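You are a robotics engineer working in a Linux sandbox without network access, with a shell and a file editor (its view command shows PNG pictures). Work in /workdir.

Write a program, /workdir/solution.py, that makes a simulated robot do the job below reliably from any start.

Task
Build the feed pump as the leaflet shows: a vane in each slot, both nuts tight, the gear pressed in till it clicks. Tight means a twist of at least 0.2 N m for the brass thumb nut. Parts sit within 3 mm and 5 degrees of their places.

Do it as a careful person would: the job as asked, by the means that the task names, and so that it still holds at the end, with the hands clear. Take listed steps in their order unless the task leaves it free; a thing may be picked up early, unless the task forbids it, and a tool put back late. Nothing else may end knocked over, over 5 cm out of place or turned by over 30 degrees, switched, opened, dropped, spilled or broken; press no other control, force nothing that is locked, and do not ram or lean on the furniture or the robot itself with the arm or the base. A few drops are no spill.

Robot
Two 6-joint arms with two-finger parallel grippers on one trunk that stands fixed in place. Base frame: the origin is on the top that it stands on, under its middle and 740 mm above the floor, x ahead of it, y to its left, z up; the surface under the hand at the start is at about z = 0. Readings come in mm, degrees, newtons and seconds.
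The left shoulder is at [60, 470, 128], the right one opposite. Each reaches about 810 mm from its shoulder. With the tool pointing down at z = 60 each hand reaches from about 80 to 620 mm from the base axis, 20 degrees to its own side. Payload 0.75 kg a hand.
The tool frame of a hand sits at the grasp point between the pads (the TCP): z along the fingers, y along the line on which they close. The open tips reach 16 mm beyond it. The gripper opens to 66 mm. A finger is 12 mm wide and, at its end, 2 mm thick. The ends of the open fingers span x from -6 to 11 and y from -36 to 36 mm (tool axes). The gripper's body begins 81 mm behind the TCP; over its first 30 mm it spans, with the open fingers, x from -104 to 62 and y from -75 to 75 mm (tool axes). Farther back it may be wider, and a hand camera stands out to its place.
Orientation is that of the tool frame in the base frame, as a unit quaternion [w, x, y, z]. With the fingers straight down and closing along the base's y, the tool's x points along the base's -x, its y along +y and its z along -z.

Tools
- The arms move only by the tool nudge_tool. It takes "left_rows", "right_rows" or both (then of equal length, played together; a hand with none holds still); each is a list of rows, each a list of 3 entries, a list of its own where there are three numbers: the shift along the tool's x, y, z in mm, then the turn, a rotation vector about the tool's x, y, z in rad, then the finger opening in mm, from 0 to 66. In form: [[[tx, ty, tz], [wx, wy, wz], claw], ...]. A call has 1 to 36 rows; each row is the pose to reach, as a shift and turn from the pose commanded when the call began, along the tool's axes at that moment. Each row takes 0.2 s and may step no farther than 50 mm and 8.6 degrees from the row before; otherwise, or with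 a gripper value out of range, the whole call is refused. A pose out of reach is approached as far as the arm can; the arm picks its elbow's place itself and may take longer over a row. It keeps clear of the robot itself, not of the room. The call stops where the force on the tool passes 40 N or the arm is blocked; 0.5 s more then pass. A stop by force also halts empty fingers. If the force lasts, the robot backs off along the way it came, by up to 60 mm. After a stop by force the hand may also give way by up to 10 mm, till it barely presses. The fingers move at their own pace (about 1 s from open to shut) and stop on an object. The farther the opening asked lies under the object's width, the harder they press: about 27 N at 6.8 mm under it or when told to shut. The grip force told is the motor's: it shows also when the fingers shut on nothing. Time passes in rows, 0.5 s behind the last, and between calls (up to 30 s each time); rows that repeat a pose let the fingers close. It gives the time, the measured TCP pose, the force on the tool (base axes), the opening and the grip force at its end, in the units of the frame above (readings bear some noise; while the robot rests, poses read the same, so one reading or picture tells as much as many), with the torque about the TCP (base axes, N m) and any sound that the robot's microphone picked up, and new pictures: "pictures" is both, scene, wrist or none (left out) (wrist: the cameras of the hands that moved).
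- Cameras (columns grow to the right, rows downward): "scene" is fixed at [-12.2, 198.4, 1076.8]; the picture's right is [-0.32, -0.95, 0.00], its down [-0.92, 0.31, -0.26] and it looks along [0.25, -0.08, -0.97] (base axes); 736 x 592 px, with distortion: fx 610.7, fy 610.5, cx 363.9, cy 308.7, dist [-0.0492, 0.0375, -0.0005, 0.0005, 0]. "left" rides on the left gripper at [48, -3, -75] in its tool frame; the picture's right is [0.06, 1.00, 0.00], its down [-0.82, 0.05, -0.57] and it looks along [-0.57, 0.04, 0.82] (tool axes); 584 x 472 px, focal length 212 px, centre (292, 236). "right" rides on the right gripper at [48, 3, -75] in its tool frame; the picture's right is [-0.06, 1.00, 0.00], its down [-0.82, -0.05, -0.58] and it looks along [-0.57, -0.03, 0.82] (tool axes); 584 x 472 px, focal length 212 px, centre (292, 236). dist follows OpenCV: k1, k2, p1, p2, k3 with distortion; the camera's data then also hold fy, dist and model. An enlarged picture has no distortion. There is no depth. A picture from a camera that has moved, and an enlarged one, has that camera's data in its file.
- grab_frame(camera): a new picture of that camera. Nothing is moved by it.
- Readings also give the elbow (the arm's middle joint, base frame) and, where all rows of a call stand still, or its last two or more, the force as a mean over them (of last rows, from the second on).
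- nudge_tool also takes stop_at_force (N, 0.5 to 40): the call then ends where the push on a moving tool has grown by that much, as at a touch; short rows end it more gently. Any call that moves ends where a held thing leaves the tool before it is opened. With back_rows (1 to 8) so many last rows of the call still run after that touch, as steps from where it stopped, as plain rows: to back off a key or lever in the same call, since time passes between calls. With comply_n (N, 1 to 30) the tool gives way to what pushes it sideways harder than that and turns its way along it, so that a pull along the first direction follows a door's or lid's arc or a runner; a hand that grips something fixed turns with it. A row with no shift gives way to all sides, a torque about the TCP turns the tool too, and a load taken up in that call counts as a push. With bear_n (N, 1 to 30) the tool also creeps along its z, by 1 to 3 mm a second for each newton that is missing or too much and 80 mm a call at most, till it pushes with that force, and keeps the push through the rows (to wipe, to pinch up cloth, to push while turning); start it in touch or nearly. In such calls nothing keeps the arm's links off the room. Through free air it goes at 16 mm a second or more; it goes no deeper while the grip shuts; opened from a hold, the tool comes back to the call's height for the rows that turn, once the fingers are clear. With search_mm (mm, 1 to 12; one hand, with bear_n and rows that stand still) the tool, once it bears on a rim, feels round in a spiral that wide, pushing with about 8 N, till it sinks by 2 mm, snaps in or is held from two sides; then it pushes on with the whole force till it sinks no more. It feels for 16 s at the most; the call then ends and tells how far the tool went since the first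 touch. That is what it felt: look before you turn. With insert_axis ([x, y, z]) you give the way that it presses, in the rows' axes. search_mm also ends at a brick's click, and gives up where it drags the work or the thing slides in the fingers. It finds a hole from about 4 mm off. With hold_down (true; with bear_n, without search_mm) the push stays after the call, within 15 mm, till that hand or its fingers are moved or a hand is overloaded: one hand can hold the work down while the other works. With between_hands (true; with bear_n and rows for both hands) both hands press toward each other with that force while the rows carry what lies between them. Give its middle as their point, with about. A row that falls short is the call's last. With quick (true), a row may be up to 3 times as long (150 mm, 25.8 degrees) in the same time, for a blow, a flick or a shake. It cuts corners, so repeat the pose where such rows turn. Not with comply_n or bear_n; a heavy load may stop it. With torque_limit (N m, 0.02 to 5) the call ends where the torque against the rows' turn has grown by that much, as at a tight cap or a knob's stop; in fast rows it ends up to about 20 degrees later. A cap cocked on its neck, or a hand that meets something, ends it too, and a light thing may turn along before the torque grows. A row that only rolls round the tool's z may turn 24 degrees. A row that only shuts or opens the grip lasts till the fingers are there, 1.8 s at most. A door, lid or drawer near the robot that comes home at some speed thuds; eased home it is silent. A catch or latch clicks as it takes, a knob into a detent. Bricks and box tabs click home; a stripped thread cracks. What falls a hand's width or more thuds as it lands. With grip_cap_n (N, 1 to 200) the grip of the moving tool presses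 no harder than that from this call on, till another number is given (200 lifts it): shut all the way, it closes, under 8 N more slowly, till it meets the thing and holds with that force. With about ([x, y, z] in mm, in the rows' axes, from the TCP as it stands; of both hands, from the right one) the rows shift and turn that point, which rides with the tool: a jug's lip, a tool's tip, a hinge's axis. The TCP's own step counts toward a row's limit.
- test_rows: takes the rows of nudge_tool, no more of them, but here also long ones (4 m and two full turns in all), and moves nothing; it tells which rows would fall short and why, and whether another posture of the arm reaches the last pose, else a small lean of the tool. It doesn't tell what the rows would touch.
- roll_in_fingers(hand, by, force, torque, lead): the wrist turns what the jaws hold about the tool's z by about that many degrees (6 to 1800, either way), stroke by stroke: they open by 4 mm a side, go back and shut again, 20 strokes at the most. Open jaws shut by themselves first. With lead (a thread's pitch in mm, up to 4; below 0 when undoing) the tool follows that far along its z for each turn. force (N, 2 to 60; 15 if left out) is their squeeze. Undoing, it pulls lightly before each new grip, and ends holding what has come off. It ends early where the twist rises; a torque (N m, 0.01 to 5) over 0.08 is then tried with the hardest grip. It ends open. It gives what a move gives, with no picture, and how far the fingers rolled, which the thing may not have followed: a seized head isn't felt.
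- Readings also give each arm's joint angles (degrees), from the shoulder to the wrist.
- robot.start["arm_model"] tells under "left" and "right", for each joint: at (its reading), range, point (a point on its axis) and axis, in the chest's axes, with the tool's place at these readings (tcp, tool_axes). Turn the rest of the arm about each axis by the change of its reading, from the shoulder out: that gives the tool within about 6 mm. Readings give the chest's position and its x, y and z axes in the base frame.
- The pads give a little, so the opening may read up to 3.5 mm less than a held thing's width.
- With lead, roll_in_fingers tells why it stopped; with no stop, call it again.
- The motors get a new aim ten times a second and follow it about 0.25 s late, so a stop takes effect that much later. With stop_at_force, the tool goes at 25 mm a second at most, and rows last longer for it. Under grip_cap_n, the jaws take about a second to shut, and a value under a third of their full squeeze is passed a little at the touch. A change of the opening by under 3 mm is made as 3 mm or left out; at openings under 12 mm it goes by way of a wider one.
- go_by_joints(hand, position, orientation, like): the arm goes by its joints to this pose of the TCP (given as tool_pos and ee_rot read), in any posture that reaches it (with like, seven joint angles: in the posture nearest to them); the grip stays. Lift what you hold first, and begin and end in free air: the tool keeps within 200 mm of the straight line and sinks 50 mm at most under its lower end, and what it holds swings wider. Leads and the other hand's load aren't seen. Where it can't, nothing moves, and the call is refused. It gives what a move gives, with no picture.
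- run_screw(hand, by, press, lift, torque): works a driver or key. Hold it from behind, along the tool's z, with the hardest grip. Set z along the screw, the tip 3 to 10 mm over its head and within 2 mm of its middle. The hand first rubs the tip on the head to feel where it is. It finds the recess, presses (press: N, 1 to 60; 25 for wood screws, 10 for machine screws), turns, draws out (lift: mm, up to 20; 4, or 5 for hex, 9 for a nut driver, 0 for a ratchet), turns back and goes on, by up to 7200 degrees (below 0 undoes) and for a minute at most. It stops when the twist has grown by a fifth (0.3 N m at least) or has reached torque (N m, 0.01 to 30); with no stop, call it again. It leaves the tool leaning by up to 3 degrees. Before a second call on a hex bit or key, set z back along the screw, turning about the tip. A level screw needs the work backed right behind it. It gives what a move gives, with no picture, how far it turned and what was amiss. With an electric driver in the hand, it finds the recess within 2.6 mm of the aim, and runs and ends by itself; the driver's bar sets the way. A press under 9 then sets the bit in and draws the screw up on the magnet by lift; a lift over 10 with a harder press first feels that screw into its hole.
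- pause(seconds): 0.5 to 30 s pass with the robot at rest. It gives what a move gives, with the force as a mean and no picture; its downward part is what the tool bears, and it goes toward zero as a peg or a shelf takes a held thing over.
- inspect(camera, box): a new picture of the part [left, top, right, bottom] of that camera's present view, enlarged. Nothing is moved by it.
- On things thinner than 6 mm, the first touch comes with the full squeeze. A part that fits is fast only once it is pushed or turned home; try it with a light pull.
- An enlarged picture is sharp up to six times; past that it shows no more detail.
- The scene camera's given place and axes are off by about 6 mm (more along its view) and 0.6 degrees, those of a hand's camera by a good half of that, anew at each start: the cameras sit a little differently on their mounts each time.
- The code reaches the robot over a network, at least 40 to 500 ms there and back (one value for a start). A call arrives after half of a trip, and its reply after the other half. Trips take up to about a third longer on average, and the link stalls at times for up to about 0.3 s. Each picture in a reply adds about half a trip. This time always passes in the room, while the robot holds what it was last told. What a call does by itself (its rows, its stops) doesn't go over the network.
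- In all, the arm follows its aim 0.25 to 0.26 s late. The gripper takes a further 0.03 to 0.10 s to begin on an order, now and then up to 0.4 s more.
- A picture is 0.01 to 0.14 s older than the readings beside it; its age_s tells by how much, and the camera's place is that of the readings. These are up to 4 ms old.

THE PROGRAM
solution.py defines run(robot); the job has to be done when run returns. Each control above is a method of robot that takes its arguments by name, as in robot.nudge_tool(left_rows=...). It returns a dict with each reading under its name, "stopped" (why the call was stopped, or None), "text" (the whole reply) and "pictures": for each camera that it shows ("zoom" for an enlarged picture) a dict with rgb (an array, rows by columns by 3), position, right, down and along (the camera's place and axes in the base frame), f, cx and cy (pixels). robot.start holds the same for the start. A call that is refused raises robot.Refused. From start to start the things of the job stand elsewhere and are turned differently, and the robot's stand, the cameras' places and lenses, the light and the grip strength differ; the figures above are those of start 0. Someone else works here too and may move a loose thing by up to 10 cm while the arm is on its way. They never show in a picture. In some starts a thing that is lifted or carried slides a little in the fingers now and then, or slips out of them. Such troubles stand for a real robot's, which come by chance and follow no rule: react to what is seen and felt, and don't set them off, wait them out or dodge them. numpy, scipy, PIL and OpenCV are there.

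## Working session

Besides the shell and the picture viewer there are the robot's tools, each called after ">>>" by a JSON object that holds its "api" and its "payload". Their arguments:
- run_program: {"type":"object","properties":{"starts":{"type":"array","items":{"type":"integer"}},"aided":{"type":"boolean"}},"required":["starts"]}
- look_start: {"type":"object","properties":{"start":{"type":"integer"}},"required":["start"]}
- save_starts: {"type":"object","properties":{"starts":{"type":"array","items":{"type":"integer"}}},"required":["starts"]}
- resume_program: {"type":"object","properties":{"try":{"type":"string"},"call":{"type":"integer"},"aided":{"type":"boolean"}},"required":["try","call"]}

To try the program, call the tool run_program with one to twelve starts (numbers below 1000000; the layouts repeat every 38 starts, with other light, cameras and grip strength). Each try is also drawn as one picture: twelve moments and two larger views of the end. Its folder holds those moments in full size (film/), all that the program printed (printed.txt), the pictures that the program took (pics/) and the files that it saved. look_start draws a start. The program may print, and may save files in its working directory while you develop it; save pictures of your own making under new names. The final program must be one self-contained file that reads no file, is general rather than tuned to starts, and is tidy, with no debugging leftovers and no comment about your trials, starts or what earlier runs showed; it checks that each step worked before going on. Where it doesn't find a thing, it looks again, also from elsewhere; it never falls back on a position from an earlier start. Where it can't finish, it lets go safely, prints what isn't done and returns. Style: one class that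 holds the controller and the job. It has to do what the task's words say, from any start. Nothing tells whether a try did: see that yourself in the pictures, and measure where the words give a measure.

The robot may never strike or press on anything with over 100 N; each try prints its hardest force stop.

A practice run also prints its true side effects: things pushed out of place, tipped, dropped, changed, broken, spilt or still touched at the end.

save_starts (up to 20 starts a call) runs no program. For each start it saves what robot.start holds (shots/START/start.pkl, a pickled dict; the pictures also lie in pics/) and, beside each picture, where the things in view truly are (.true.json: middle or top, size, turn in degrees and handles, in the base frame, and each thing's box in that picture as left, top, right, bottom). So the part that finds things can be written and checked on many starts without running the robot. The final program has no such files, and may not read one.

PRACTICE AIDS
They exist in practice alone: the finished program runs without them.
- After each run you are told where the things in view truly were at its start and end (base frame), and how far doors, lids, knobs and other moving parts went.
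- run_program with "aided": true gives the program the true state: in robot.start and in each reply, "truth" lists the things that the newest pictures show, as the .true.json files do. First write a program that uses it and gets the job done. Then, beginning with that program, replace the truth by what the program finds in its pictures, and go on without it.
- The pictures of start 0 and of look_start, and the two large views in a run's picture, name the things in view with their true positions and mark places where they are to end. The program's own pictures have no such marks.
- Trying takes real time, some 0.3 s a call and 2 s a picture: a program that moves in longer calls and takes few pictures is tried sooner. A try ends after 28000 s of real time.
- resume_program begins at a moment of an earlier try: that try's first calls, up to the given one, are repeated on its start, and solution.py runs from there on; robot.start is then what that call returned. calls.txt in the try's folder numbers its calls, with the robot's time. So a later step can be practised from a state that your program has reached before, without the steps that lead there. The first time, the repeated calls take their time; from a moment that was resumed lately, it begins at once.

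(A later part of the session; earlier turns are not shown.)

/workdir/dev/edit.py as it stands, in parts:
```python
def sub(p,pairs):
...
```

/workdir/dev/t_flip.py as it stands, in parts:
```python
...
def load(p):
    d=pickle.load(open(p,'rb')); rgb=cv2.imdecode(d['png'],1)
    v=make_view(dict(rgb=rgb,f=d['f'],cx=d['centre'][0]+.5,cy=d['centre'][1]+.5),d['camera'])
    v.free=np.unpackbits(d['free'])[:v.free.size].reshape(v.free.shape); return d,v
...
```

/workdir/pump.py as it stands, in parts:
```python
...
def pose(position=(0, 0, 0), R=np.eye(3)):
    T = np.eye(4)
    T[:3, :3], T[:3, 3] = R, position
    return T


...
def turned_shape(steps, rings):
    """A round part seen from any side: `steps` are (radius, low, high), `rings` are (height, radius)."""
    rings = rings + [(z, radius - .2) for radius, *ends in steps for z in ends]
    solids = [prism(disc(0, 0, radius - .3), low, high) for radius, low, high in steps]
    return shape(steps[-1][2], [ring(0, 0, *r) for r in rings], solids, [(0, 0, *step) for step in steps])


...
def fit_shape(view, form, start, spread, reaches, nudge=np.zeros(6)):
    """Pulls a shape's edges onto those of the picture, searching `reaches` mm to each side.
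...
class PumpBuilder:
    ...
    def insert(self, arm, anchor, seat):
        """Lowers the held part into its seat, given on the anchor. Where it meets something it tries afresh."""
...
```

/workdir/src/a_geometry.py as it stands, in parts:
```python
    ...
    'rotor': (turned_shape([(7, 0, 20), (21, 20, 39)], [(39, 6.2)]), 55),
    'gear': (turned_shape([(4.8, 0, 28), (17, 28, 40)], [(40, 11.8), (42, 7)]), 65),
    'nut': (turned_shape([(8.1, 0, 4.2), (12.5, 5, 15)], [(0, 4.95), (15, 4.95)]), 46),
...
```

```bash
cd /workdir; ls -la /tmp/flipfits.pkl; cat dev/t_flip.py; cat > dev/o_gear.py <<'EOF'
import sys; sys.argv=sys.argv[:1]
sys.path.insert(0,'/workdir/dev')
from t_flip import *
R=pickle.load(open('/tmp/flipfits.pkl','rb')); kind='gear'
S=[]
for name in (kind+'~0',kind+'~1',kind+'~2'):
    g=[(p,f[name][3]) for p,l,f in R if l.rstrip('?')==name and f[name][0]>.46 and f[name][2]>.95]
    for p,T in g[::max(1,len(g)//20)]:
        d,v=load(p); S.append((name,v,T,d['spread']))
def ev(f):
    out={}
    for name,v,T,sp in S:
        fit=fit_shape(v,f,T,sp,(2,1.2,.7)); out.setdefault(name,[]).append((fit.score,fit.pose[2,3]-T[2,3]))
    return {k:(round(float(np.mean(x,0)[0]),2),round(float(np.min(x,0)[0]),2),round(float(np.mean(x,0)[1]),1)) for k,x in out.items()}
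for steps,rings in [([(4.8,0,28),(17,28,40)],[(40,11.8),(42,7)]),
   ([(5.1,1,28),(17,28,40)],[(0,4),(40,11.8),(42,7)]),
   ([(5.1,1,28),(17.2,28,40)],[(0,4),(40,11.8),(42,7)]),
   ([(5.2,1,28),(17.3,28,40)],[(0,4),(40,11.8),(42,7)]),
   ([(5.0,1,28),(17.3,28,40)],[(0,4),(40,11.8),(42,7)]),
   ([(5.2,1,28),(17.3,28,40)],[(0,4.2),(40,11.8),(42,7)]),
   ([(5.2,1,28),(17.3,28,40)],[(40,11.8),(42,7)]),
   ([(5.2,1.5,28),(17.3,28,40)],[(0,4),(40,11.8),(42,7)]),
   ([(5.2,1,28),(17.5,28,40)],[(0,4),(40,11.8),(42,7)]),
   ]:
    print(steps,rings[0],ev(turned_shape(steps,rings)),flush=True)
EOF
python dev/o_gear.py
```

```text
-rw-r--r-- 1 agent agent 4111374 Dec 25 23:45 /tmp/flipfits.pkl
import glob,re,json,pickle,sys,os
sys.path.insert(0,'/workdir/dev')
from dbg import *
pump.best_fit=_f=sys.modules['dbg']._fit
from multiprocessing import Pool
cv2.setNumThreads(1)
def load(p):
    d=pickle.load(open(p,'rb')); rgb=cv2.imdecode(d['png'],1)
    v=make_view(dict(rgb=rgb,f=d['f'],cx=d['centre'][0]+.5,cy=d['centre'][1]+.5),d['camera'])
    v.free=np.unpackbits(d['free'])[:v.free.size].reshape(v.free.shape); return d,v
def label(d):
    c=[(np.linalg.norm(d['seen'][:2,3]-t['centre'][:2]),KIND[t['name']],t['tilt']) for t in d['truth'] if KIND.get(t['name']) in('rotor','nut','gear')]
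    m=min(c) if c else (999,)
    if m[0]>55: return 'none'
    t=m[2]; slant={'rotor':55,'gear':66,'nut':44}[m[1]]
    return m[1]+('' if t<6 else '~2' if t>174 else '~1' if abs(t-90)<6 else '~0' if abs(t-slant)<7 else '@')+('?' if m[0]>25 else '')
def one(p):
    d,view=load(p); form0=allforms()[d['form']]; seen=d['seen']; spread=d['spread']; out={}
    middle=project(view,carry(seen@inverse(form0.rest),(0,0,form0.top)))[0]
    for kind,form in PumpBuilder.forms_of(('rotor','nut','gear'),True):
        if ONLY and fname(kind,form) not in ONLY: continue
        cell,centre=.2+form.size/45,cast(view,middle,form.top)[0]*(1,1,0)
        T=match_shape(view,form,centre,(13,13),all_yaws(form,cell),cell,1)[0][1]
        f=PumpBuilder.fit_part_to(view,kind,form,T,spread,(1.5,.7)); out[fname(kind,form)]=(f.score,f.weakest,f.seen,f.pose,f.core)
    return p,label(d),out
ONLY=sys.argv[1:]
if __name__=='__main__':
    ps=[p for p in sorted(glob.glob('/workdir/runs/04[7-9]_*/id_*.pkl')) if pickle.load(open(p,'rb'))['kind'] in('rotor','nut','gear')]
    R=Pool(2).map(one,ps,4)
    if ONLY:
        old=pickle.load(open('/tmp/flipfits.pkl','rb'))
        R=[(p,l,{**o[2],**f}) for (p,l,f),o in zip(R,old)]
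    pickle.dump(R,open('/tmp/flipfits.pkl','wb')); print(len(R))
[(4.8, 0, 28), (17, 28, 40)] (40, 11.8) {'gear~0': (0.7, 0.44, -0.2), 'gear~1': (0.7, 0.66, -0.1), 'gear~2': (0.6, 0.5, -0.5)}
[(5.1, 1, 28), (17, 28, 40)] (0, 4) {'gear~0': (0.69, 0.42, 0.3), 'gear~1': (0.65, 0.59, 0.2), 'gear~2': (0.65, 0.58, -0.7)}
[(5.1, 1, 28), (17.2, 28, 40)] (0, 4) {'gear~0': (0.69, 0.43, -0.7), 'gear~1': (0.66, 0.59, -0.3), 'gear~2': (0.66, 0.57, -0.6)}
[(5.2, 1, 28), (17.3, 28, 40)] (0, 4) {'gear~0': (0.67, 0.43, -1.4), 'gear~1': (0.65, 0.57, -0.2), 'gear~2': (0.65, 0.57, -1.1)}
[(5.0, 1, 28), (17.3, 28, 40)] (0, 4) {'gear~0': (0.69, 0.43, -1.0), 'gear~1': (0.68, 0.6, -0.4), 'gear~2': (0.63, 0.53, 0.0)}
[(5.2, 1, 28), (17.3, 28, 40)] (0, 4.2) {'gear~0': (0.67, 0.43, -1.7), 'gear~1': (0.64, 0.57, -0.3), 'gear~2': (0.61, 0.55, -1.7)}
[(5.2, 1, 28), (17.3, 28, 40)] (40, 11.8) {'gear~0': (0.66, 0.45, -1.3), 'gear~1': (0.65, 0.57, -0.2), 'gear~2': (0.63, 0.57, -1.3)}
[(5.2, 1.5, 28), (17.3, 28, 40)] (0, 4) {'gear~0': (0.65, 0.41, -1.2), 'gear~1': (0.63, 0.55, -0.1), 'gear~2': (0.64, 0.56, -0.7)}
[(5.2, 1, 28), (17.5, 28, 40)] (0, 4) {'gear~0': (0.63, 0.42, -2.4), 'gear~1': (0.63, 0.53, -0.7), 'gear~2': (0.6, 0.39, -1.5)}
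```

```bash
cd /workdir; cat > /tmp/e1.py <<'EOF'
import sys; sys.path.insert(0,'dev')
from edit import sub
sub('src/a_geometry.py',[
("turned_shape([(4.8, 0, 28), (17, 28, 40)], [(40, 11.8), (42, 7)])","turned_shape([(5, 1, 28), (17.1, 28, 40)], [(0, 4), (40, 11.8), (42, 7)])"),
])
EOF
python /tmp/e1.py; bash dev/build.sh; timeout 560 python dev/t_flip.py 2>&1 | tail -3
```

```text
(no output)
```

```bash
cd /workdir; pkill -f t_flip.py; cp dev/exp_drop.py solution.py; (nohup nice -n 19 python dev/t_flip.py > /tmp/t_flip.out 2>&1 &) ; echo started
```

```text
started
```

>>> {"api": "run_program", "payload": {"starts": [152,155,158,161,164,167,170,173,176,179]}}

```text
start 152: the program ran to its end; ended at 2756 s after 1300 calls; force stops 0; side effects: none; picture: runs/049_start152/film.png
truly, at the start (base frame, mm): feed pump block middle [340.0, 167.0, 41.0], turned -131.0 degrees; bronze wear plate middle [391.0, 395.0, 15.0], turned -77.0 degrees; pump liner middle [203.0, 336.0, 10.0], turned -86.0 degrees; pump rotor middle [440.0, -156.0, 20.0], turned 142.0 degrees; pump vane middle [216.0, -57.0, 10.0], turned -131.0 degrees; pump vane middle [224.0, 147.0, 10.0], turned 92.0 degrees; pump vane middle [88.0, 6.0, 10.0], turned -150.0 degrees; pump vane middle [230.0, 193.0, 10.0], turned 45.0 degrees; pump cover middle [135.0, 141.0, 5.0], turned 168.0 degrees; brass thumb nut middle [169.0, -8.0, 8.0], turned -122.0 degrees; brass thumb nut middle [441.0, 9.0, 8.0], turned -14.0 degrees; drive gear middle [199.0, -130.0, 21.0], turned 156.0 degrees; shaft rack middle [370.0, -50.0, 13.0], turned -90.0 degrees; vane rack middle [290.0, -50.0, 6.0], turned -90.0 degrees; leaflet middle [580.0, 159.0, 133.0], turned -88.0 degrees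; plate rest middle [391.0, 395.0, 6.0], turned -77.0 degrees
truly, at the end (base frame, mm): feed pump block middle [340.0, 166.0, 41.0], turned -131.0 degrees; bronze wear plate middle [339.0, 166.0, 35.0], turned -131.0 degrees; pump liner middle [340.0, 166.0, 47.0], turned -131.0 degrees; pump rotor middle [341.0, 169.0, 37.0], turned 139.0 degrees; pump cover middle [340.0, 166.0, 62.0], turned -131.0 degrees; brass thumb nut middle [315.0, 138.0, 74.0], turned -79.0 degrees; brass thumb nut middle [364.0, 194.0, 74.0], turned 114.0 degrees; drive gear middle [199.0, -130.0, 21.0], turned 156.0 degrees; sooty nozzle middle [275.0, -650.0, 121.0], turned -90.0 degrees; scrap tray middle [275.0, -465.0, 13.0], turned -90.0 degrees; plate rest middle [391.0, 395.0, 6.0], turned -77.0 degrees; leaflet middle [569.0, -650.0, 133.0], turned -90.0 degrees; new nozzle middle [275.0, -800.0, 27.0], turned -90.0 degrees
Setback: the rotor slipped out
Setback: the nut slipped out
Setback: the fingers did not get hold of the nut
Setback: the fingers did not get hold of the nut
Setback: the nut slipped out
Setback: the nut is not where it was
Giving up, as the practice time is over. Not done: fit a gear

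start 155: the program ran to its end; ended at 3005 s after 1659 calls; force stops 0; side effects: none; picture: runs/049_start155/film.png
truly, at the start (base frame, mm): feed pump block middle [250.0, 150.0, 41.0], turned -90.0 degrees; bronze wear plate middle [290.0, 357.0, 15.0], turned -81.0 degrees; pump liner middle [356.0, 125.0, 10.0], turned 28.0 degrees; pump rotor middle [164.0, 111.0, 20.0], turned -139.0 degrees; pump vane middle [137.0, 49.0, 10.0], turned 5.0 degrees; pump vane middle [110.0, 22.0, 10.0], turned 79.0 degrees; pump vane middle [347.0, 306.0, 10.0], turned 31.0 degrees; pump vane middle [102.0, -124.0, 10.0], turned 134.0 degrees; pump cover middle [163.0, 351.0, 5.0], turned 118.0 degrees; brass thumb nut middle [165.0, 240.0, 8.0], turned -41.0 degrees; brass thumb nut middle [417.0, -98.0, 8.0], turned 34.0 degrees; drive gear middle [70.0, 86.0, 21.0], turned 17.0 degrees; leaflet middle [519.0, -650.0, 133.0], turned -90.0 degrees; plate rest middle [290.0, 357.0, 6.0], turned -81.0 degrees; leaflet middle [560.0, 203.0, 133.0], turned -86.0 degrees
truly, at the end (base frame, mm): feed pump block middle [250.0, 150.0, 41.0], turned -90.0 degrees; bronze wear plate middle [250.0, 149.0, 35.0], turned -90.0 degrees; pump liner middle [250.0, 150.0, 47.0], turned -90.0 degrees; pump rotor middle [250.0, 152.0, 37.0], turned -78.0 degrees; pump vane middle [247.0, 167.0, 47.0], turned -77.0 degrees; pump vane middle [262.0, 125.0, 67.0], turned 69.0 degrees; pump vane middle [253.0, 137.0, 47.0], turned -77.0 degrees; pump vane middle [265.0, 156.0, 47.0], turned -168.0 degrees; pump cover middle [163.0, 351.0, 5.0], turned 118.0 degrees; brass thumb nut middle [165.0, 240.0, 8.0], turned -41.0 degrees; brass thumb nut middle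 [417.0, -98.0, 8.0], turned 34.0 degrees; drive gear middle [70.0, 86.0, 21.0], turned 17.0 degrees; sooty nozzle middle [225.0, -650.0, 121.0], turned -90.0 degrees; scrap tray middle [225.0, -465.0, 13.0], turned -90.0 degrees; leaflet middle [519.0, -650.0, 133.0], turned -90.0 degrees; plate rest middle [290.0, 357.0, 6.0], turned -81.0 degrees
Setback: the liner slipped out
Setback: the rotor slipped out
Setback: the fingers did not get hold of the rotor
Setback: the fingers did not get hold of the rotor
Setback: the fingers did not get hold of the rotor
Setback: the fingers did not get hold of the rotor
Setback: the fingers did not get hold of the rotor
Setback: the fingers did not get hold of the rotor
Setback: the vane slipped out
Setback: the fingers did not get hold of the vane
Setback: the fingers did not get hold of the vane
Setback: the vane is not where it was
Setback: the fingers did not get hold of the vane
Setback: the vane is not where it was
Giving up, as the practice time is over. Not done: fit a vane, fit a cover, fit a nut, fit a nut, fit a gear

start 158: the program ran to its end; ended at 1623 s after 879 calls; force stops 0; side effects: none; picture: runs/049_start158/film.png
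truly, at the start (base frame, mm): feed pump block middle [295.0, 111.0, 41.0], turned 180.0 degrees; bronze wear plate middle [454.0, 214.0, 15.0], turned -99.0 degrees; pump liner middle [79.0, 106.0, 10.0], turned 78.0 degrees; pump rotor middle [268.0, -325.0, 20.0], turned 71.0 degrees; pump vane middle [420.0, 52.0, 10.0], turned -75.0 degrees; pump vane middle [285.0, 23.0, 10.0], turned 19.0 degrees; pump vane middle [47.0, -131.0, 10.0], turned -98.0 degrees; pump vane middle [161.0, -81.0, 10.0], turned 98.0 degrees; pump cover middle [244.0, 243.0, 5.0], turned -93.0 degrees; brass thumb nut middle [326.0, -2.0, 8.0], turned -144.0 degrees; brass thumb nut middle [119.0, -59.0, 8.0], turned 123.0 degrees; drive gear middle [469.0, 105.0, 21.0], turned 169.0 degrees; vane rack middle [290.0, -150.0, 6.0], turned -90.0 degrees; shaft rack middle [370.0, -150.0, 13.0], turned -90.0 degrees; plate rest middle [454.0, 214.0, 6.0], turned -99.0 degrees; leaflet middle [624.0, 36.0, 133.0], turned -91.0 degrees
truly, at the end (base frame, mm): feed pump block middle [295.0, 111.0, 41.0], turned 180.0 degrees; bronze wear plate middle [295.0, 111.0, 35.0], turned 179.0 degrees; pump liner middle [295.0, 111.0, 47.0], turned 0.0 degrees; pump vane middle [297.0, 96.0, 47.0], turned -94.0 degrees; pump vane middle [282.0, 113.0, 47.0], turned -5.0 degrees; pump cover middle [296.0, 111.0, 62.0], turned 180.0 degrees; brass thumb nut middle [258.0, 111.0, 74.0], turned -158.0 degrees; brass thumb nut middle [332.0, 111.0, 74.0], turned 89.0 degrees; drive gear middle [298.0, 111.0, 64.0], turned -51.0 degrees; scrap tray middle [275.0, -565.0, 13.0], turned -90.0 degrees; vane rack middle [290.0, -150.0, 6.0], turned -90.0 degrees; shaft rack middle [370.0, -150.0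, 13.0], turned -90.0 degrees
Setback: the rotor slipped out
Setback: the vane is not where it was
Setback: the fingers did not get hold of the vane
Setback: the gear slipped out
The pump is built.

start 161: the program ran to its end; ended at 1252 s after 783 calls; force stops 0; side effects: none; picture: runs/049_start161/film.png
truly, at the start (base frame, mm): feed pump block middle [258.0, 495.0, 41.0], turned 38.0 degrees; bronze wear plate middle [411.0, 447.0, 15.0], turned -64.0 degrees; pump liner middle [62.0, 280.0, 10.0], turned 79.0 degrees; pump rotor middle [416.0, -63.0, 20.0], turned 26.0 degrees; pump vane middle [310.0, 222.0, 10.0], turned -90.0 degrees; pump vane middle [225.0, -87.0, 10.0], turned -120.0 degrees; pump vane middle [407.0, 203.0, 10.0], turned -54.0 degrees; pump vane middle [198.0, 144.0, 10.0], turned -9.0 degrees; pump cover middle [216.0, 289.0, 5.0], turned 51.0 degrees; brass thumb nut middle [66.0, 77.0, 8.0], turned 138.0 degrees; brass thumb nut middle [390.0, 353.0, 8.0], turned -38.0 degrees; drive gear middle [459.0, 61.0, 21.0], turned -56.0 degrees; sooty nozzle middle [275.0, -550.0, 121.0], turned -90.0 degrees; leaflet middle [569.0, -550.0, 133.0], turned -90.0 degrees; scrap tray middle [275.0, -365.0, 13.0], turned -90.0 degrees; plate rest middle [411.0, 447.0, 6.0], turned -64.0 degrees
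truly, at the end (base frame, mm): feed pump block middle [258.0, 495.0, 41.0], turned 38.0 degrees; bronze wear plate middle [259.0, 495.0, 35.0], turned 37.0 degrees; pump liner middle [259.0, 495.0, 47.0], turned -143.0 degrees; pump vane middle [244.0, 485.0, 47.0], turned 39.0 degrees; pump vane middle [268.0, 504.0, 47.0], turned 37.0 degrees; pump cover middle [259.0, 495.0, 62.0], turned 37.0 degrees; brass thumb nut middle [229.0, 473.0, 74.0], turned 122.0 degrees; brass thumb nut middle [287.0, 518.0, 74.0], turned -52.0 degrees; drive gear middle [256.0, 493.0, 64.0], turned 122.0 degrees; sooty nozzle middle [275.0, -550.0, 121.0], turned -90.0 degrees; scrap tray middle [275.0, -365.0, 13.0], turned -90.0 degrees; leaflet middle [569.0, -550.0, 133.0], turned -90.0 degrees; plate rest middle [411.0, 447.0, 6.0], turned -64.0 degrees; new nozzle middle [275.0, -700.0, 27.0], turned -90.0 degrees
Setback: the liner is not where it was
Setback: the gear slipped out
The pump is built.

start 164: the program ran to its end; ended at 2724 s after 1421 calls; force stops 0; side effects: none; picture: runs/049_start164/film.png
truly, at the start (base frame, mm): feed pump block middle [301.0, 25.0, 41.0], turned -84.0 degrees; bronze wear plate middle [402.0, 268.0, 15.0], turned -69.0 degrees; pump liner middle [117.0, 131.0, 10.0], turned -180.0 degrees; pump rotor middle [194.0, -187.0, 20.0], turned 172.0 degrees; pump vane middle [400.0, -36.0, 10.0], turned -33.0 degrees; pump vane middle [421.0, 57.0, 10.0], turned -145.0 degrees; pump vane middle [347.0, 130.0, 10.0], turned -1.0 degrees; pump vane middle [221.0, 20.0, 10.0], turned 42.0 degrees; pump cover middle [266.0, 314.0, 5.0], turned 74.0 degrees; brass thumb nut middle [292.0, 226.0, 8.0], turned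 108.0 degrees; brass thumb nut middle [366.0, -287.0, 8.0], turned -112.0 degrees; drive gear middle [442.0, -263.0, 21.0], turned 179.0 degrees; shaft rack middle [370.0, -150.0, 13.0], turned -90.0 degrees; vane rack middle [290.0, -150.0, 6.0], turned -90.0 degrees; plate rest middle [402.0, 268.0, 6.0], turned -69.0 degrees; leaflet middle [588.0, 47.0, 133.0], turned -85.0 degrees
truly, at the end (base frame, mm): feed pump block middle [309.0, 57.0, 41.0], turned -75.0 degrees; bronze wear plate middle [309.0, 57.0, 35.0], turned -75.0 degrees; pump liner middle [309.0, 57.0, 47.0], turned 105.0 degrees; pump rotor middle [308.0, 60.0, 37.0], turned -167.0 degrees; pump vane middle [294.0, 56.0, 47.0], turned -167.0 degrees; pump vane middle [324.0, 63.0, 47.0], turned 12.0 degrees; pump vane middle [312.0, 46.0, 47.0], turned -75.0 degrees; pump cover middle [309.0, 57.0, 62.0], turned -75.0 degrees; brass thumb nut middle [401.0, 277.0, 15.0], turned 46.0 degrees; brass thumb nut middle [318.0, 21.0, 74.0], turned -164.0 degrees; drive gear middle [442.0, -263.0, 21.0], turned 179.0 degrees; scrap tray middle [275.0, -565.0, 13.0], turned -90.0 degrees; vane rack middle [290.0, -150.0, 6.0], turned -90.0 degrees; shaft rack middle [370.0, -150.0, 13.0], turned -90.0 degrees
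Setback: the vane slipped out
Setback: the nut is not where it was
Setback: the nut slipped out
Setback: the nut slipped out
Setback: the nut is not where it was
Setback: the fingers did not get hold of the nut
Setback: the nut slipped out
Setback: the nut slipped out
Setback: the block is not where it was
Setback: the nut slipped out
Giving up, as the practice time is over. Not done: fit a nut, fit a gear

start 167: the program ran to its end; ended at 2271 s after 1200 calls; force stops 0; side effects: none; picture: runs/049_start167/film.png
truly, at the start (base frame, mm): feed pump block middle [228.0, 163.0, 41.0], turned -179.0 degrees; bronze wear plate middle [389.0, 231.0, 15.0], turned -66.0 degrees; pump liner middle [241.0, 283.0, 10.0], turned 142.0 degrees; pump rotor middle [96.0, -67.0, 20.0], turned 57.0 degrees; pump vane middle [155.0, -40.0, 10.0], turned 119.0 degrees; pump vane middle [345.0, 51.0, 10.0], turned 96.0 degrees; pump vane middle [334.0, -45.0, 10.0], turned 91.0 degrees; pump vane middle [241.0, -6.0, 10.0], turned 89.0 degrees; pump cover middle [96.0, 84.0, 5.0], turned -83.0 degrees; brass thumb nut middle [224.0, 35.0, 8.0], turned -35.0 degrees; brass thumb nut middle [338.0, -259.0, 8.0], turned -105.0 degrees; drive gear middle [444.0, -118.0, 21.0], turned -109.0 degrees; shaft rack middle [370.0, -150.0, 13.0], turned -90.0 degrees; vane rack middle [290.0, -150.0, 6.0], turned -90.0 degrees; plate rest middle [389.0, 231.0, 6.0], turned -66.0 degrees; leaflet middle [606.0, 9.0, 133.0], turned -93.0 degrees
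truly, at the end (base frame, mm): feed pump block middle [228.0, 163.0, 41.0], turned -179.0 degrees; bronze wear plate middle [228.0, 163.0, 35.0], turned -179.0 degrees; pump liner middle [228.0, 164.0, 47.0], turned -178.0 degrees; pump vane middle [246.0, 164.0, 47.0], turned 180.0 degrees; pump cover middle [228.0, 163.0, 62.0], turned -178.0 degrees; brass thumb nut middle [265.0, 164.0, 74.0], turned 1.0 degrees; brass thumb nut middle [191.0, 163.0, 74.0], turned 162.0 degrees; drive gear middle [231.0, 163.0, 64.0], turned -169.0 degrees; scrap tray middle [275.0, -565.0, 13.0], turned -90.0 degrees; vane rack middle [290.0, -150.0, 6.0], turned -90.0 degrees; shaft rack middle [370.0, -150.0, 13.0], turned -90.0 degrees
Setback: the rotor slipped out
Setback: the cover slipped out
Setback: the nut slipped out
Setback: the nut slipped out
Setback: the nut slipped out
Setback: the gear slipped out
The pump is built.

start 170: the program ran to its end; ended at 2171 s after 994 calls; force stops 0; side effects: none; picture: runs/049_start170/film.png
truly, at the start (base frame, mm): feed pump block middle [271.0, 39.0, 41.0], turned 74.0 degrees; bronze wear plate middle [407.0, 199.0, 15.0], turned -73.0 degrees; pump liner middle [286.0, 263.0, 10.0], turned -33.0 degrees; pump rotor middle [76.0, -163.0, 20.0], turned -123.0 degrees; pump vane middle [247.0, -88.0, 10.0], turned 41.0 degrees; pump vane middle [388.0, 84.0, 10.0], turned 103.0 degrees; pump vane middle [361.0, -3.0, 10.0], turned 104.0 degrees; pump vane middle [483.0, -33.0, 10.0], turned -7.0 degrees; pump cover middle [145.0, 296.0, 5.0], turned 132.0 degrees; brass thumb nut middle [344.0, -321.0, 8.0], turned -51.0 degrees; brass thumb nut middle [397.0, 23.0, 8.0], turned 10.0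 degrees; drive gear middle [144.0, -138.0, 21.0], turned -78.0 degrees; plate rest middle [407.0, 199.0, 6.0], turned -73.0 degrees; shaft rack middle [370.0, -150.0, 13.0], turned -90.0 degrees; leaflet middle [619.0, 118.0, 133.0], turned -85.0 degrees; vane rack middle [290.0, -150.0, 6.0], turned -90.0 degrees
truly, at the end (base frame, mm): feed pump block middle [271.0, 39.0, 41.0], turned 74.0 degrees; bronze wear plate middle [271.0, 39.0, 35.0], turned 74.0 degrees; pump liner middle [271.0, 39.0, 47.0], turned -106.0 degrees; pump vane middle [256.0, 40.0, 47.0], turned 163.0 degrees; pump vane middle [266.0, 22.0, 47.0], turned 72.0 degrees; pump vane middle [275.0, 50.0, 47.0], turned -108.0 degrees; pump vane middle [284.0, 32.0, 47.0], turned -18.0 degrees; pump cover middle [272.0, 38.0, 62.0], turned 74.0 degrees; brass thumb nut middle [281.0, 74.0, 74.0], turned -8.0 degrees; brass thumb nut middle [261.0, 3.0, 74.0], turned -22.0 degrees; drive gear middle [270.0, 36.0, 64.0], turned -93.0 degrees; scrap tray middle [275.0, -565.0, 13.0], turned -90.0 degrees; vane rack middle [290.0, -150.0, 6.0], turned -90.0 degrees; shaft rack middle [368.0, -149.0, 13.0], turned -86.0 degrees
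Setback: the plate slipped out
Setback: the rotor slipped out
Setback: the vane is not where it was
Setback: the nut slipped out
Setback: the nut slipped out
The pump is built.

start 173: the program ran to its end; ended at 1523 s after 855 calls; force stops 0; side effects: none; picture: runs/049_start173/film.png
truly, at the start (base frame, mm): feed pump block middle [248.0, 341.0, 41.0], turned 52.0 degrees; bronze wear plate middle [429.0, 390.0, 15.0], turned -122.0 degrees; pump liner middle [401.0, 252.0, 10.0], turned -58.0 degrees; pump rotor middle [159.0, -10.0, 20.0], turned 69.0 degrees; pump vane middle [98.0, 355.0, 10.0], turned -162.0 degrees; pump vane middle [358.0, -84.0, 10.0], turned -79.0 degrees; pump vane middle [331.0, -114.0, 10.0], turned 75.0 degrees; pump vane middle [460.0, 122.0, 10.0], turned -31.0 degrees; pump cover middle [314.0, 536.0, 5.0], turned 150.0 degrees; brass thumb nut middle [119.0, 146.0, 8.0], turned 74.0 degrees; brass thumb nut middle [41.0, 153.0, 8.0], turned -67.0 degrees; drive gear middle [225.0, -44.0, 21.0], turned -142.0 degrees; leaflet middle [569.0, -550.0, 133.0], turned -90.0 degrees; scrap tray middle [275.0, -365.0, 13.0], turned -90.0 degrees; plate rest middle [429.0, 390.0, 6.0], turned -122.0 degrees; new nozzle middle [275.0, -700.0, 27.0], turned -90.0 degrees
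truly, at the end (base frame, mm): feed pump block middle [248.0, 342.0, 41.0], turned 52.0 degrees; bronze wear plate middle [248.0, 341.0, 35.0], turned 52.0 degrees; pump liner middle [248.0, 341.0, 47.0], turned 52.0 degrees; pump vane middle [258.0, 329.0, 47.0], turned -38.0 degrees; pump cover middle [248.0, 341.0, 62.0], turned 52.0 degrees; brass thumb nut middle [271.0, 371.0, 74.0], turned 34.0 degrees; brass thumb nut middle [225.0, 313.0, 74.0], turned -73.0 degrees; drive gear middle [246.0, 339.0, 64.0], turned -125.0 degrees; sooty nozzle middle [275.0, -550.0, 121.0], turned -90.0 degrees; scrap tray middle [275.0, -365.0, 13.0], turned -90.0 degrees; leaflet middle [569.0, -550.0, 133.0], turned -90.0 degrees; new nozzle middle [275.0, -700.0, 27.0], turned -90.0 degrees; plate rest middle [429.0, 390.0, 6.0], turned -122.0 degrees
Setback: the vane slipped out
Setback: the nut is not where it was
Setback: the nut slipped out
Setback: the nut slipped out
The pump is built.

start 176: the program ran to its end; ended at 1537 s after 914 calls; force stops 0; side effects: none; picture: runs/049_start176/film.png
truly, at the start (base frame, mm): feed pump block middle [335.0, 132.0, 41.0], turned 127.0 degrees; bronze wear plate middle [360.0, 294.0, 15.0], turned -109.0 degrees; pump liner middle [224.0, 363.0, 10.0], turned -121.0 degrees; pump rotor middle [166.0, -175.0, 20.0], turned 106.0 degrees; pump vane middle [341.0, 0.0, 10.0], turned 142.0 degrees; pump vane middle [214.0, 121.0, 10.0], turned -89.0 degrees; pump vane middle [296.0, 7.0, 10.0], turned 103.0 degrees; pump vane middle [434.0, -161.0, 10.0], turned 58.0 degrees; pump cover middle [151.0, 240.0, 5.0], turned -147.0 degrees; brass thumb nut middle [175.0, 11.0, 8.0], turned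 -43.0 degrees; brass thumb nut middle [552.0, -112.0, 8.0], turned 116.0 degrees; drive gear middle [116.0, -8.0, 21.0], turned 33.0 degrees; shaft rack middle [370.0, -100.0, 13.0], turned -90.0 degrees; vane rack middle [290.0, -100.0, 6.0], turned -90.0 degrees; plate rest middle [360.0, 294.0, 6.0], turned -109.0 degrees; leaflet middle [561.0, 198.0, 133.0], turned -93.0 degrees
truly, at the end (base frame, mm): feed pump block middle [335.0, 132.0, 41.0], turned 127.0 degrees; bronze wear plate middle [335.0, 131.0, 35.0], turned 127.0 degrees; pump liner middle [335.0, 132.0, 47.0], turned -53.0 degrees; pump vane middle [329.0, 141.0, 47.0], turned 127.0 degrees; pump vane middle [346.0, 117.0, 47.0], turned -54.0 degrees; pump vane middle [323.0, 120.0, 47.0], turned -144.0 degrees; pump vane middle [349.0, 139.0, 47.0], turned -144.0 degrees; pump cover middle [335.0, 132.0, 62.0], turned 127.0 degrees; brass thumb nut middle [357.0, 102.0, 74.0], turned 135.0 degrees; brass thumb nut middle [313.0, 161.0, 74.0], turned -89.0 degrees; drive gear middle [337.0, 129.0, 64.0], turned 17.0 degrees; scrap tray middle [275.0, -515.0, 13.0], turned -90.0 degrees; sooty nozzle middle [275.0, -700.0, 121.0], turned -90.0 degrees; leaflet middle [569.0, -700.0, 133.0], turned -90.0 degrees; plate rest middle [360.0, 294.0, 6.0], turned -109.0 degrees
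Setback: the liner slipped out
Setback: the vane slipped out
Setback: the nut slipped out
Setback: the nut slipped out
Setback: the gear slipped out
The pump is built.

start 179: the program ran to its end; ended at 2465 s after 1281 calls; force stops 0; side effects: none; picture: runs/049_start179/film.png
truly, at the start (base frame, mm): feed pump block middle [163.0, 43.0, 41.0], turned 73.0 degrees; bronze wear plate middle [306.0, 266.0, 15.0], turned -128.0 degrees; pump liner middle [165.0, 217.0, 10.0], turned 16.0 degrees; pump rotor middle [122.0, -175.0, 20.0], turned -45.0 degrees; pump vane middle [419.0, -70.0, 10.0], turned -7.0 degrees; pump vane middle [182.0, -141.0, 10.0], turned -76.0 degrees; pump vane middle [288.0, -11.0, 10.0], turned -146.0 degrees; pump cover middle [361.0, 83.0, 5.0], turned -19.0 degrees; brass thumb nut middle [480.0, 95.0, 8.0], turned 173.0 degrees; brass thumb nut middle [304.0, 171.0, 8.0], turned 44.0 degrees; drive gear middle [279.0, 42.0, 21.0], turned -168.0 degrees; shaft rack middle [370.0, -150.0, 13.0], turned -90.0 degrees; vane rack middle [290.0, -150.0, 6.0], turned -90.0 degrees; plate rest middle [306.0, 266.0, 6.0], turned -128.0 degrees; leaflet middle [626.0, 76.0, 133.0], turned -92.0 degrees
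truly, at the end (base frame, mm): feed pump block middle [163.0, 43.0, 41.0], turned 73.0 degrees; bronze wear plate middle [163.0, 43.0, 35.0], turned 72.0 degrees; pump liner middle [163.0, 42.0, 47.0], turned 72.0 degrees; pump vane middle [179.0, 35.0, 47.0], turned -20.0 degrees; pump vane middle [158.0, 25.0, 47.0], turned -107.0 degrees; pump cover middle [164.0, 42.0, 62.0], turned 72.0 degrees; brass thumb nut middle [152.0, 7.0, 74.0], turned -173.0 degrees; brass thumb nut middle [174.0, 78.0, 74.0], turned -56.0 degrees; drive gear middle [163.0, 40.0, 64.0], turned -122.0 degrees; scrap tray middle [275.0, -565.0, 13.0], turned -90.0 degrees; vane rack middle [290.0, -150.0, 6.0], turned -90.0 degrees; shaft rack middle [370.0, -150.0, 13.0], turned -90.0 degrees; plate rest middle [306.0, 266.0, 6.0], turned -128.0 degrees
Setback: the liner slipped out
Setback: the fingers did not get hold of the liner
Setback: the fingers did not get hold of the liner
Setback: the fingers did not get hold of the liner
Setback: the rotor slipped out
Setback: the vane is not where it was
Setback: the vane slipped out
Setback: the vane slipped out
Setback: the nut slipped out
Setback: the nut is not where it was
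Setback: the fingers did not get hold of the nut
Setback: the nut slipped out
Setback: the gear is not where it was
Setback: the gear slipped out
The pump is built.
```

```bash
cd /workdir; cat /tmp/t_flip.out; for s in 155 164; do echo == $s; grep -E "DROP|TROUBLE|PLAN|ASKEW|STOP" runs/049_start$s/log.txt | cut -c1-230; done
```

```text
2609
== 155
[63 t88 r91] PLAN plate left cost 0.2 pick 0.2 lean 0 open 66 from [289. 351.  12.] direct 0.1s
[108 t164 r156] PLAN liner left cost 0.4 pick 0.4 lean 0 open 66 from [352. 117.  -0.] direct 0.1s
[120 t186 r173] DROP liner [264. 115. 119.] [ 29.  18. 119.]
[122 t190 r175] TROUBLE RuntimeError('the liner slipped out')
[189 t330 r285] ASKEW liner True #94 ['liner 0.64/0.61/1.00 [267. 113.  36.] 8', 'liner 0.64/0.61/1.00 [267. 113.  36.] 8', 'liner 0.64/0.61/1.00 [267. 113.  36.] 8'] 5s
[189 t330 r286] PLAN liner@ left cost 0.8 pick 0.8 lean 0 open 66 from [267. 113.  36.] direct 0.4s
[223 t378 r330] PLAN rotor left cost 0.9 pick 0.0 lean 0 open 57 from [167. 107.  -0.] direct 0.2s
[234 t396 r344] DROP rotor [251. 148. 106.] [ -2.  -2. 106.]
[236 t399 r346] TROUBLE RuntimeError('the rotor slipped out')
[339 t582 r578] ASKEW rotor True #181 ['rotor 0.74/0.70/0.99 [260. 150.  16.] 9', 'rotor 0.74/0.70/0.99 [260. 151.  16.] 9', 'rotor 0.74/0.70/1.00 [262. 151.  18.] 11'] 14s
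[339 t582 r580] PLAN rotor@ left cost 148.2 pick 146.5 lean -10 open 57 from [262. 151.  18.] direct 2.5s
[348 t606 r604] TROUBLE RuntimeError('the fingers did not get hold of the rotor')
[456 t794 r840] ASKEW rotor True #258 ['rotor 0.73/0.63/1.00 [262. 150.  18.] 11', 'rotor 0.72/0.63/1.00 [261. 150.  16.] 8', 'rotor 0.72/0.64/1.00 [262. 152.  19.] 11'] 12s
[456 t794 r843] PLAN rotor@ left cost 150.0 pick 147.5 lean 20 open 57 from [262. 150.  18.] direct 2.3s
[464 t818 r866] TROUBLE RuntimeError('the fingers did not get hold of the rotor')
[567 t987 r1065] ASKEW rotor False #332 ['rotor 0.73/0.67/1.00 [261. 150.  16.] 9', 'rotor 0.73/0.67/1.00 [262. 153.  19.] 11', 'rotor 0.72/0.66/1.00 [262. 150.  17.] 10'] 8s
[677 t1148 r1242] ASKEW rotor False #424 ['rotor~1 0.79/0.16/0.53 [252. 126.  26.] 90', 'rotor 0.67/0.63/1.00 [255. 148.  17.] 2', 'rotor 0.67/0.63/1.00 [255. 148.  17.] 3'] 8s
[788 t1315 r1424] ASKEW rotor True #522 ['rotor 0.77/0.72/0.96 [258. 151.  16.] 5', 'rotor 0.76/0.72/0.98 [259. 152.  15.] 6', 'rotor 0.76/0.71/0.97 [257. 150.  16.] 3'] 9s
[788 t1315 r1427] PLAN rotor@ left cost 125.6 pick 121.5 lean 35 open 57 from [273. 150.  19.] ('spot', array([378., 100.,   0.]), np.float64(1.0)) 3.1s
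[798 t1343 r1444] TROUBLE RuntimeError('the fingers did not get hold of the rotor')
[899 t1513 r1622] ASKEW rotor True #595 ['rotor 0.69/0.60/1.00 [262. 152.  19.] 10', 'rotor~2 0.64/0.54/1.00 [255. 151.  76.] 177', 'rotor 0.68/0.60/1.00 [259. 149.  17.] 6'] 9s
[899 t1513 r1639] PLAN rotor@ left cost 39.2 pick 5.7 lean -41 open 58 from [255. 151.  76.] ('spot', array([320., 513.,  20.]), np.float64(0.06)) 16.6s
[910 t1548 r1655] TROUBLE RuntimeError('the fingers did not get hold of the rotor')
[1016 t1739 r1842] ASKEW rotor False #670 ['rotor 0.72/0.63/1.00 [262. 151.  18.] 11', 'rotor 0.72/0.63/1.00 [262. 151.  18.] 11', 'rotor~2 0.67/0.57/0.97 [255. 151.  75.] 176'] 14s
[1020 t1756 r1865] ASKEW rotor True #673 ['rotor 0.71/0.69/0.94 [255. 147.  19.] 1', 'rotor 0.71/0.68/0.94 [255. 147.  19.] 1', 'rotor 0.71/0.68/0.93 [254. 145.  21.] 1'] 9s
[1020 t1756 r1876] PLAN rotor@ left cost 40.4 pick 6.9 lean -41 open 58 from [254. 146.  79.] ('spot', array([392., 491.,  21.]), np.float64(0.0)) 11.4s
[1035 t1803 r1921] TROUBLE RuntimeError('the fingers did not get hold of the rotor')
[1146 t1994 r2141] ASKEW rotor False #753 ['rotor 0.70/0.62/1.00 [262. 152.  18.] 10', 'rotor 0.70/0.61/1.00 [262. 150.  18.] 10', 'rotor 0.69/0.61/1.00 [262. 149.  18.] 10'] 8s
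[1150 t2010 r2160] ASKEW rotor True #756 ['rotor 0.70/0.66/0.94 [255. 146.  20.] 1', 'rotor 0.70/0.66/0.94 [255. 146.  20.] 1', 'rotor 0.70/0.66/0.94 [254. 146.  20.] 1'] 8s
[1150 t2010 r2171] PLAN rotor@ right cost 43.9 pick 10.0 lean -38 open 58 from [254. 145.  80.] ('spot', array([378.,  69.,  21.]), np.float64(-0.0)) 11.8s
[1163 t2052 r2201] TROUBLE RuntimeError('the fingers did not get hold of the rotor')
[1171 t2069 r2214] PLAN vane left cost 0.9 pick 0.2 lean 0 open 21 from [353. 303.   0.] direct 0.5s
[1199 t2109 r2249] PLAN vane left cost 1.0 pick 0.5 lean 0 open 21 from [142.  46.   0.] direct 0.4s
[1228 t2149 r2285] PLAN vane right cost 1.3 pick 0.1 lean 0 open 28 from [ 107. -129.   -0.] ('spot', array([174.,  28.,   0.]), np.float64(1.0)) 3.1s
[1257 t2207 r2319] PLAN vane left cost 1.2 pick 0.4 lean 0 open 21 from [177.  30.   0.] direct 0.2s
[1285 t2245 r2350] PLAN vane left cost 3.2 pick 1.1 lean -10 open 28 from [114.  19.  -0.] ('spot', array([342., 244.,   0.]), np.float64(1.0)) 1.8s
[1296 t2264 r2360] DROP vane [267. 120. 105.] [ 27.  12. 105.]
[1298 t2267 r2361] TROUBLE RuntimeError('the vane slipped out')
[1367 t2418 r2446] ASKEW vane True #835 ['vane 0.74/0.72/0.84 [269. 153.  56.] 3', 'vane 0.68/0.85/1.00 [251. 164.  96.] 3', 'vane 0.65/0.76/1.00 [251. 164.  91.] 2'] 9s
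[1367 t2418 r2446] PLAN vane@ left cost 1.5 pick 0.6 lean 0 open 21 from [269. 153.  56.] direct 0.1s
[1378 t2443 r2455] TROUBLE RuntimeError('the fingers did not get hold of the vane')
[1443 t2567 r2528] ASKEW vane True #872 ['vane 0.62/0.77/1.00 [249. 167.  73.] 1', 'vane 0.61/0.79/1.00 [250. 166.  65.] 1', 'vane 0.61/0.74/1.00 [250. 166.  76.] 3'] 8s
[1443 t2567 r2529] PLAN vane@ left cost 0.9 pick 0.1 lean 0 open 21 from [249. 167.  73.] direct 0.1s
[1453 t2590 r2538] TROUBLE RuntimeError('the fingers did not get hold of the vane')
[1515 t2710 r2605] ASKEW vane True #906 ['vane 0.66/0.77/1.00 [248. 168.  88.] 6', 'vane 0.70/0.77/0.77 [251. 164.  49.] 3', 'vane 0.65/0.81/1.00 [248. 169.  92.] 7'] 8s
[1515 t2710 r2605] PLAN vane@ left cost 1.4 pick 0.5 lean 0 open 21 from [248. 168.  88.] direct 0.1s
[1518 t2720 r2610] TROUBLE RuntimeError('the vane is not where it was')
[1578 t2836 r2676] ASKEW vane True #940 ['vane 0.65/0.80/1.00 [249. 169.  89.] 9', 'vane 0.60/0.76/1.00 [252. 166.  53.] 7', 'vane~1 0.58/0.63/1.00 [251.  80.  53.] 51'] 8s
[1578 t2836 r2676] PLAN vane@ left cost 2.1 pick 0.5 lean -10 open 21 from [249. 169.  89.] direct 0.1s
[1588 t2859 r2686] TROUBLE RuntimeError('the fingers did not get hold of the vane')
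[1651 t2980 r2756] ASKEW vane True #975 ['vane 0.62/0.70/1.00 [249. 168.  85.] 7', 'vane 0.62/0.78/1.00 [252. 166.  58.] 6', 'vane 0.55/0.59/1.00 [252. 164.  61.] 9'] 8s
[1651 t2980 r2756] PLAN vane@ left cost 3.0 pick 2.2 lean 0 open 21 from [249. 168.  85.] direct 0.1s
[1656 t2997 r2764] TROUBLE RuntimeError('the vane is not where it was')
== 164
[69 t103 r109] PLAN plate left cost 0.1 pick 0.1 lean 0 open 66 from [398. 272.  12.] direct 0.1s
[108 t180 r168] PLAN liner left cost 0.4 pick 0.4 lean 0 open 66 from [115. 133.  -0.] direct 0.2s
[139 t230 r216] PLAN rotor right cost 2.6 pick 0.9 lean 10 open 57 from [ 193. -186.   -0.] direct 0.5s
[186 t317 r292] PLAN vane left cost 1.0 pick 0.1 lean 0 open 21 from [346. 134.   0.] direct 1.1s
[218 t373 r337] PLAN vane left cost 1.1 pick 0.3 lean 0 open 21 from [220.  22.   0.] direct 0.6s
[246 t415 r375] PLAN vane left cost 1.6 pick 0.6 lean 0 open 21 from [421.  61.   0.] direct 0.5s
   STOP 259 nudge_tool stopped in row 4 (left hand): the held thing left the tool; the commanded pose is now the measured one
[259 t437 r389] TROUBLE RuntimeError('the vane slipped out')
[264 t445 r397] PLAN vane left cost 1.7 pick 0.7 lean 0 open 21 from [422.  60.   0.] direct 1.0s
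[289 t486 r436] PLAN vane right cost 6.0 pick 3.6 lean -10 open 21 from [400. -33.  -0.] direct 0.2s
[324 t548 r486] PLAN cover left cost 0.7 pick 0.7 lean 0 open 66 from [262. 318.  -0.] direct 0.2s
[359 t611 r551] PLAN nut right cost 0.0 pick 0.0 lean 0 open 42 from [ 367. -286.    0.] direct 3.3s
[365 t626 r562] TROUBLE RuntimeError('the nut is not where it was')
[375 t635 r583] PLAN nut right cost 0.0 pick 0.0 lean 0 open 42 from [ 279. -312.    0.] direct 1.3s
[542 t956 r1191] PLAN nut left cost 0.0 pick 0.0 lean 0 open 42 from [289. 229.   0.] direct 0.3s
[557 t987 r1213] DROP nut [300.  81. 123.] [-53.   4. 123.]
[559 t991 r1214] TROUBLE RuntimeError('the nut slipped out')
[657 t1180 r1380] ASKEW nut True #260 ['nut 0.78/0.74/1.00 [302.  -1.  82.] 4', 'nut~1 0.73/0.38/1.00 [265.  52. 121.] 87', 'nut~1 0.73/0.36/1.00 [265.  52. 121.] 87'] 8s
[657 t1180 r1380] PLAN nut@ left cost 0.3 pick 0.3 lean 0 open 42 from [302.  -1.  82.] direct 0.7s
   STOP 669 nudge_tool stopped in row 7 (left hand): the held thing left the tool; the commanded pose is now the measured one
[669 t1207 r1397] TROUBLE RuntimeError('the nut slipped out')
[793 t1461 r1628] ASKEW nut True #348 ['nut~0 0.77/0.74/1.00 [304. -12.  83.] 33', 'nut~0 0.76/0.74/1.00 [304. -11.  83.] 33', 'nut~0 0.75/0.74/1.00 [304. -12.  82.] 33'] 12s
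[793 t1461 r1632] PLAN nut@ left cost 4.1 pick 0.6 lean 35 open 42 from [304. -12.  83.] ('spot', array([390., 124.,   0.]), np.float64(1.0)) 3.9s
[797 t1483 r1641] TROUBLE RuntimeError('the nut is not where it was')
[907 t1718 r1840] ASKEW nut True #425 ['nut~1 0.78/0.42/1.00 [291. -97.  51.] 99', 'nut~0 0.75/0.72/1.00 [302. -13.  86.] 33', 'nut~0 0.75/0.74/1.00 [302. -15.  88.] 32'] 12s
[907 t1718 r1862] PLAN nut@ right cost 90.1 pick 0.1 lean 0 open 33 from [291. -97.  51.] ('spot', array([ 167., -107.,   15.]), np.float64(-0.16)) 22.8s
[919 t1766 r1896] TROUBLE RuntimeError('the fingers did not get hold of the nut')
[1025 t1956 r2114] ASKEW nut True #503 ['nut~0 0.78/0.77/1.00 [303. -12.  85.] 28', 'nut~1 0.75/0.28/1.00 [280. -97.  50.] 86', 'nut 0.74/0.67/1.00 [302. -17.  81.] 4'] 9s
[1025 t1956 r2116] PLAN nut@ left cost 4.2 pick 0.7 lean 35 open 42 from [303. -12.  85.] ('spot', array([390., 124.,   0.]), np.float64(1.0)) 2.6s
   STOP 1042 nudge_tool stopped in row 8 (left hand): the held thing left the tool; the commanded pose is now the measured one
[1042 t2001 r2173] TROUBLE RuntimeError('the nut slipped out')
[1144 t2178 r2347] ASKEW nut True #579 ['nut~1 0.79/0.20/1.00 [361.  34. -35.] 88', 'nut~1 0.78/0.15/1.00 [361.  34. -37.] 88', 'nut 0.74/0.70/1.00 [323.  27.  81.] 3'] 8s
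[1144 t2178 r2347] PLAN nut@ left cost 0.3 pick 0.3 lean 0 open 42 from [323.  27.  81.] direct 0.7s
   STOP 1157 nudge_tool stopped in row 5 (left hand): the held thing left the tool; the commanded pose is now the measured one
[1157 t2206 r2363] TROUBLE RuntimeError('the nut slipped out')
[1163 t2213 r2367] TROUBLE RuntimeError('the block is not where it was')
[1279 t2423 r2531] ASKEW block False #690 ['block 0.50/0.49/1.00 [313.  55.   1.] 1', 'block 0.28/0.20/0.99 [298.  95.  47.] 0', 'block 0.35/0.23/1.00 [314.  50.   2.] 3'] 2s
[1283 t2435 r2537] ASKEW block True #693 ['block 0.64/0.58/1.00 [313.  55.  -1.] 0', 'block 0.36/0.32/1.00 [321.  56.  -4.] 2', 'block 0.32/0.20/1.00 [297.  57.  46.] 4'] 2s
[1398 t2671 r2704] ASKEW nut True #774 ['nut~0 0.73/0.71/1.00 [319.  25.  87.] 30', 'nut 0.70/0.65/1.00 [319.  27.  81.] 1', 'nut 0.69/0.64/1.00 [321.  23.  74.] 2'] 9s
[1398 t2671 r2707] PLAN nut@ left cost 2.6 pick 0.9 lean -20 open 42 from [319.  25.  87.] ('spot', array([210., 136.,   0.]), np.float64(1.0)) 2.7s
[1415 t2709 r2728] DROP nut [319.  21.  77.] [35. -4. 77.]
[1417 t2713 r2730] TROUBLE RuntimeError('the nut slipped out')
```

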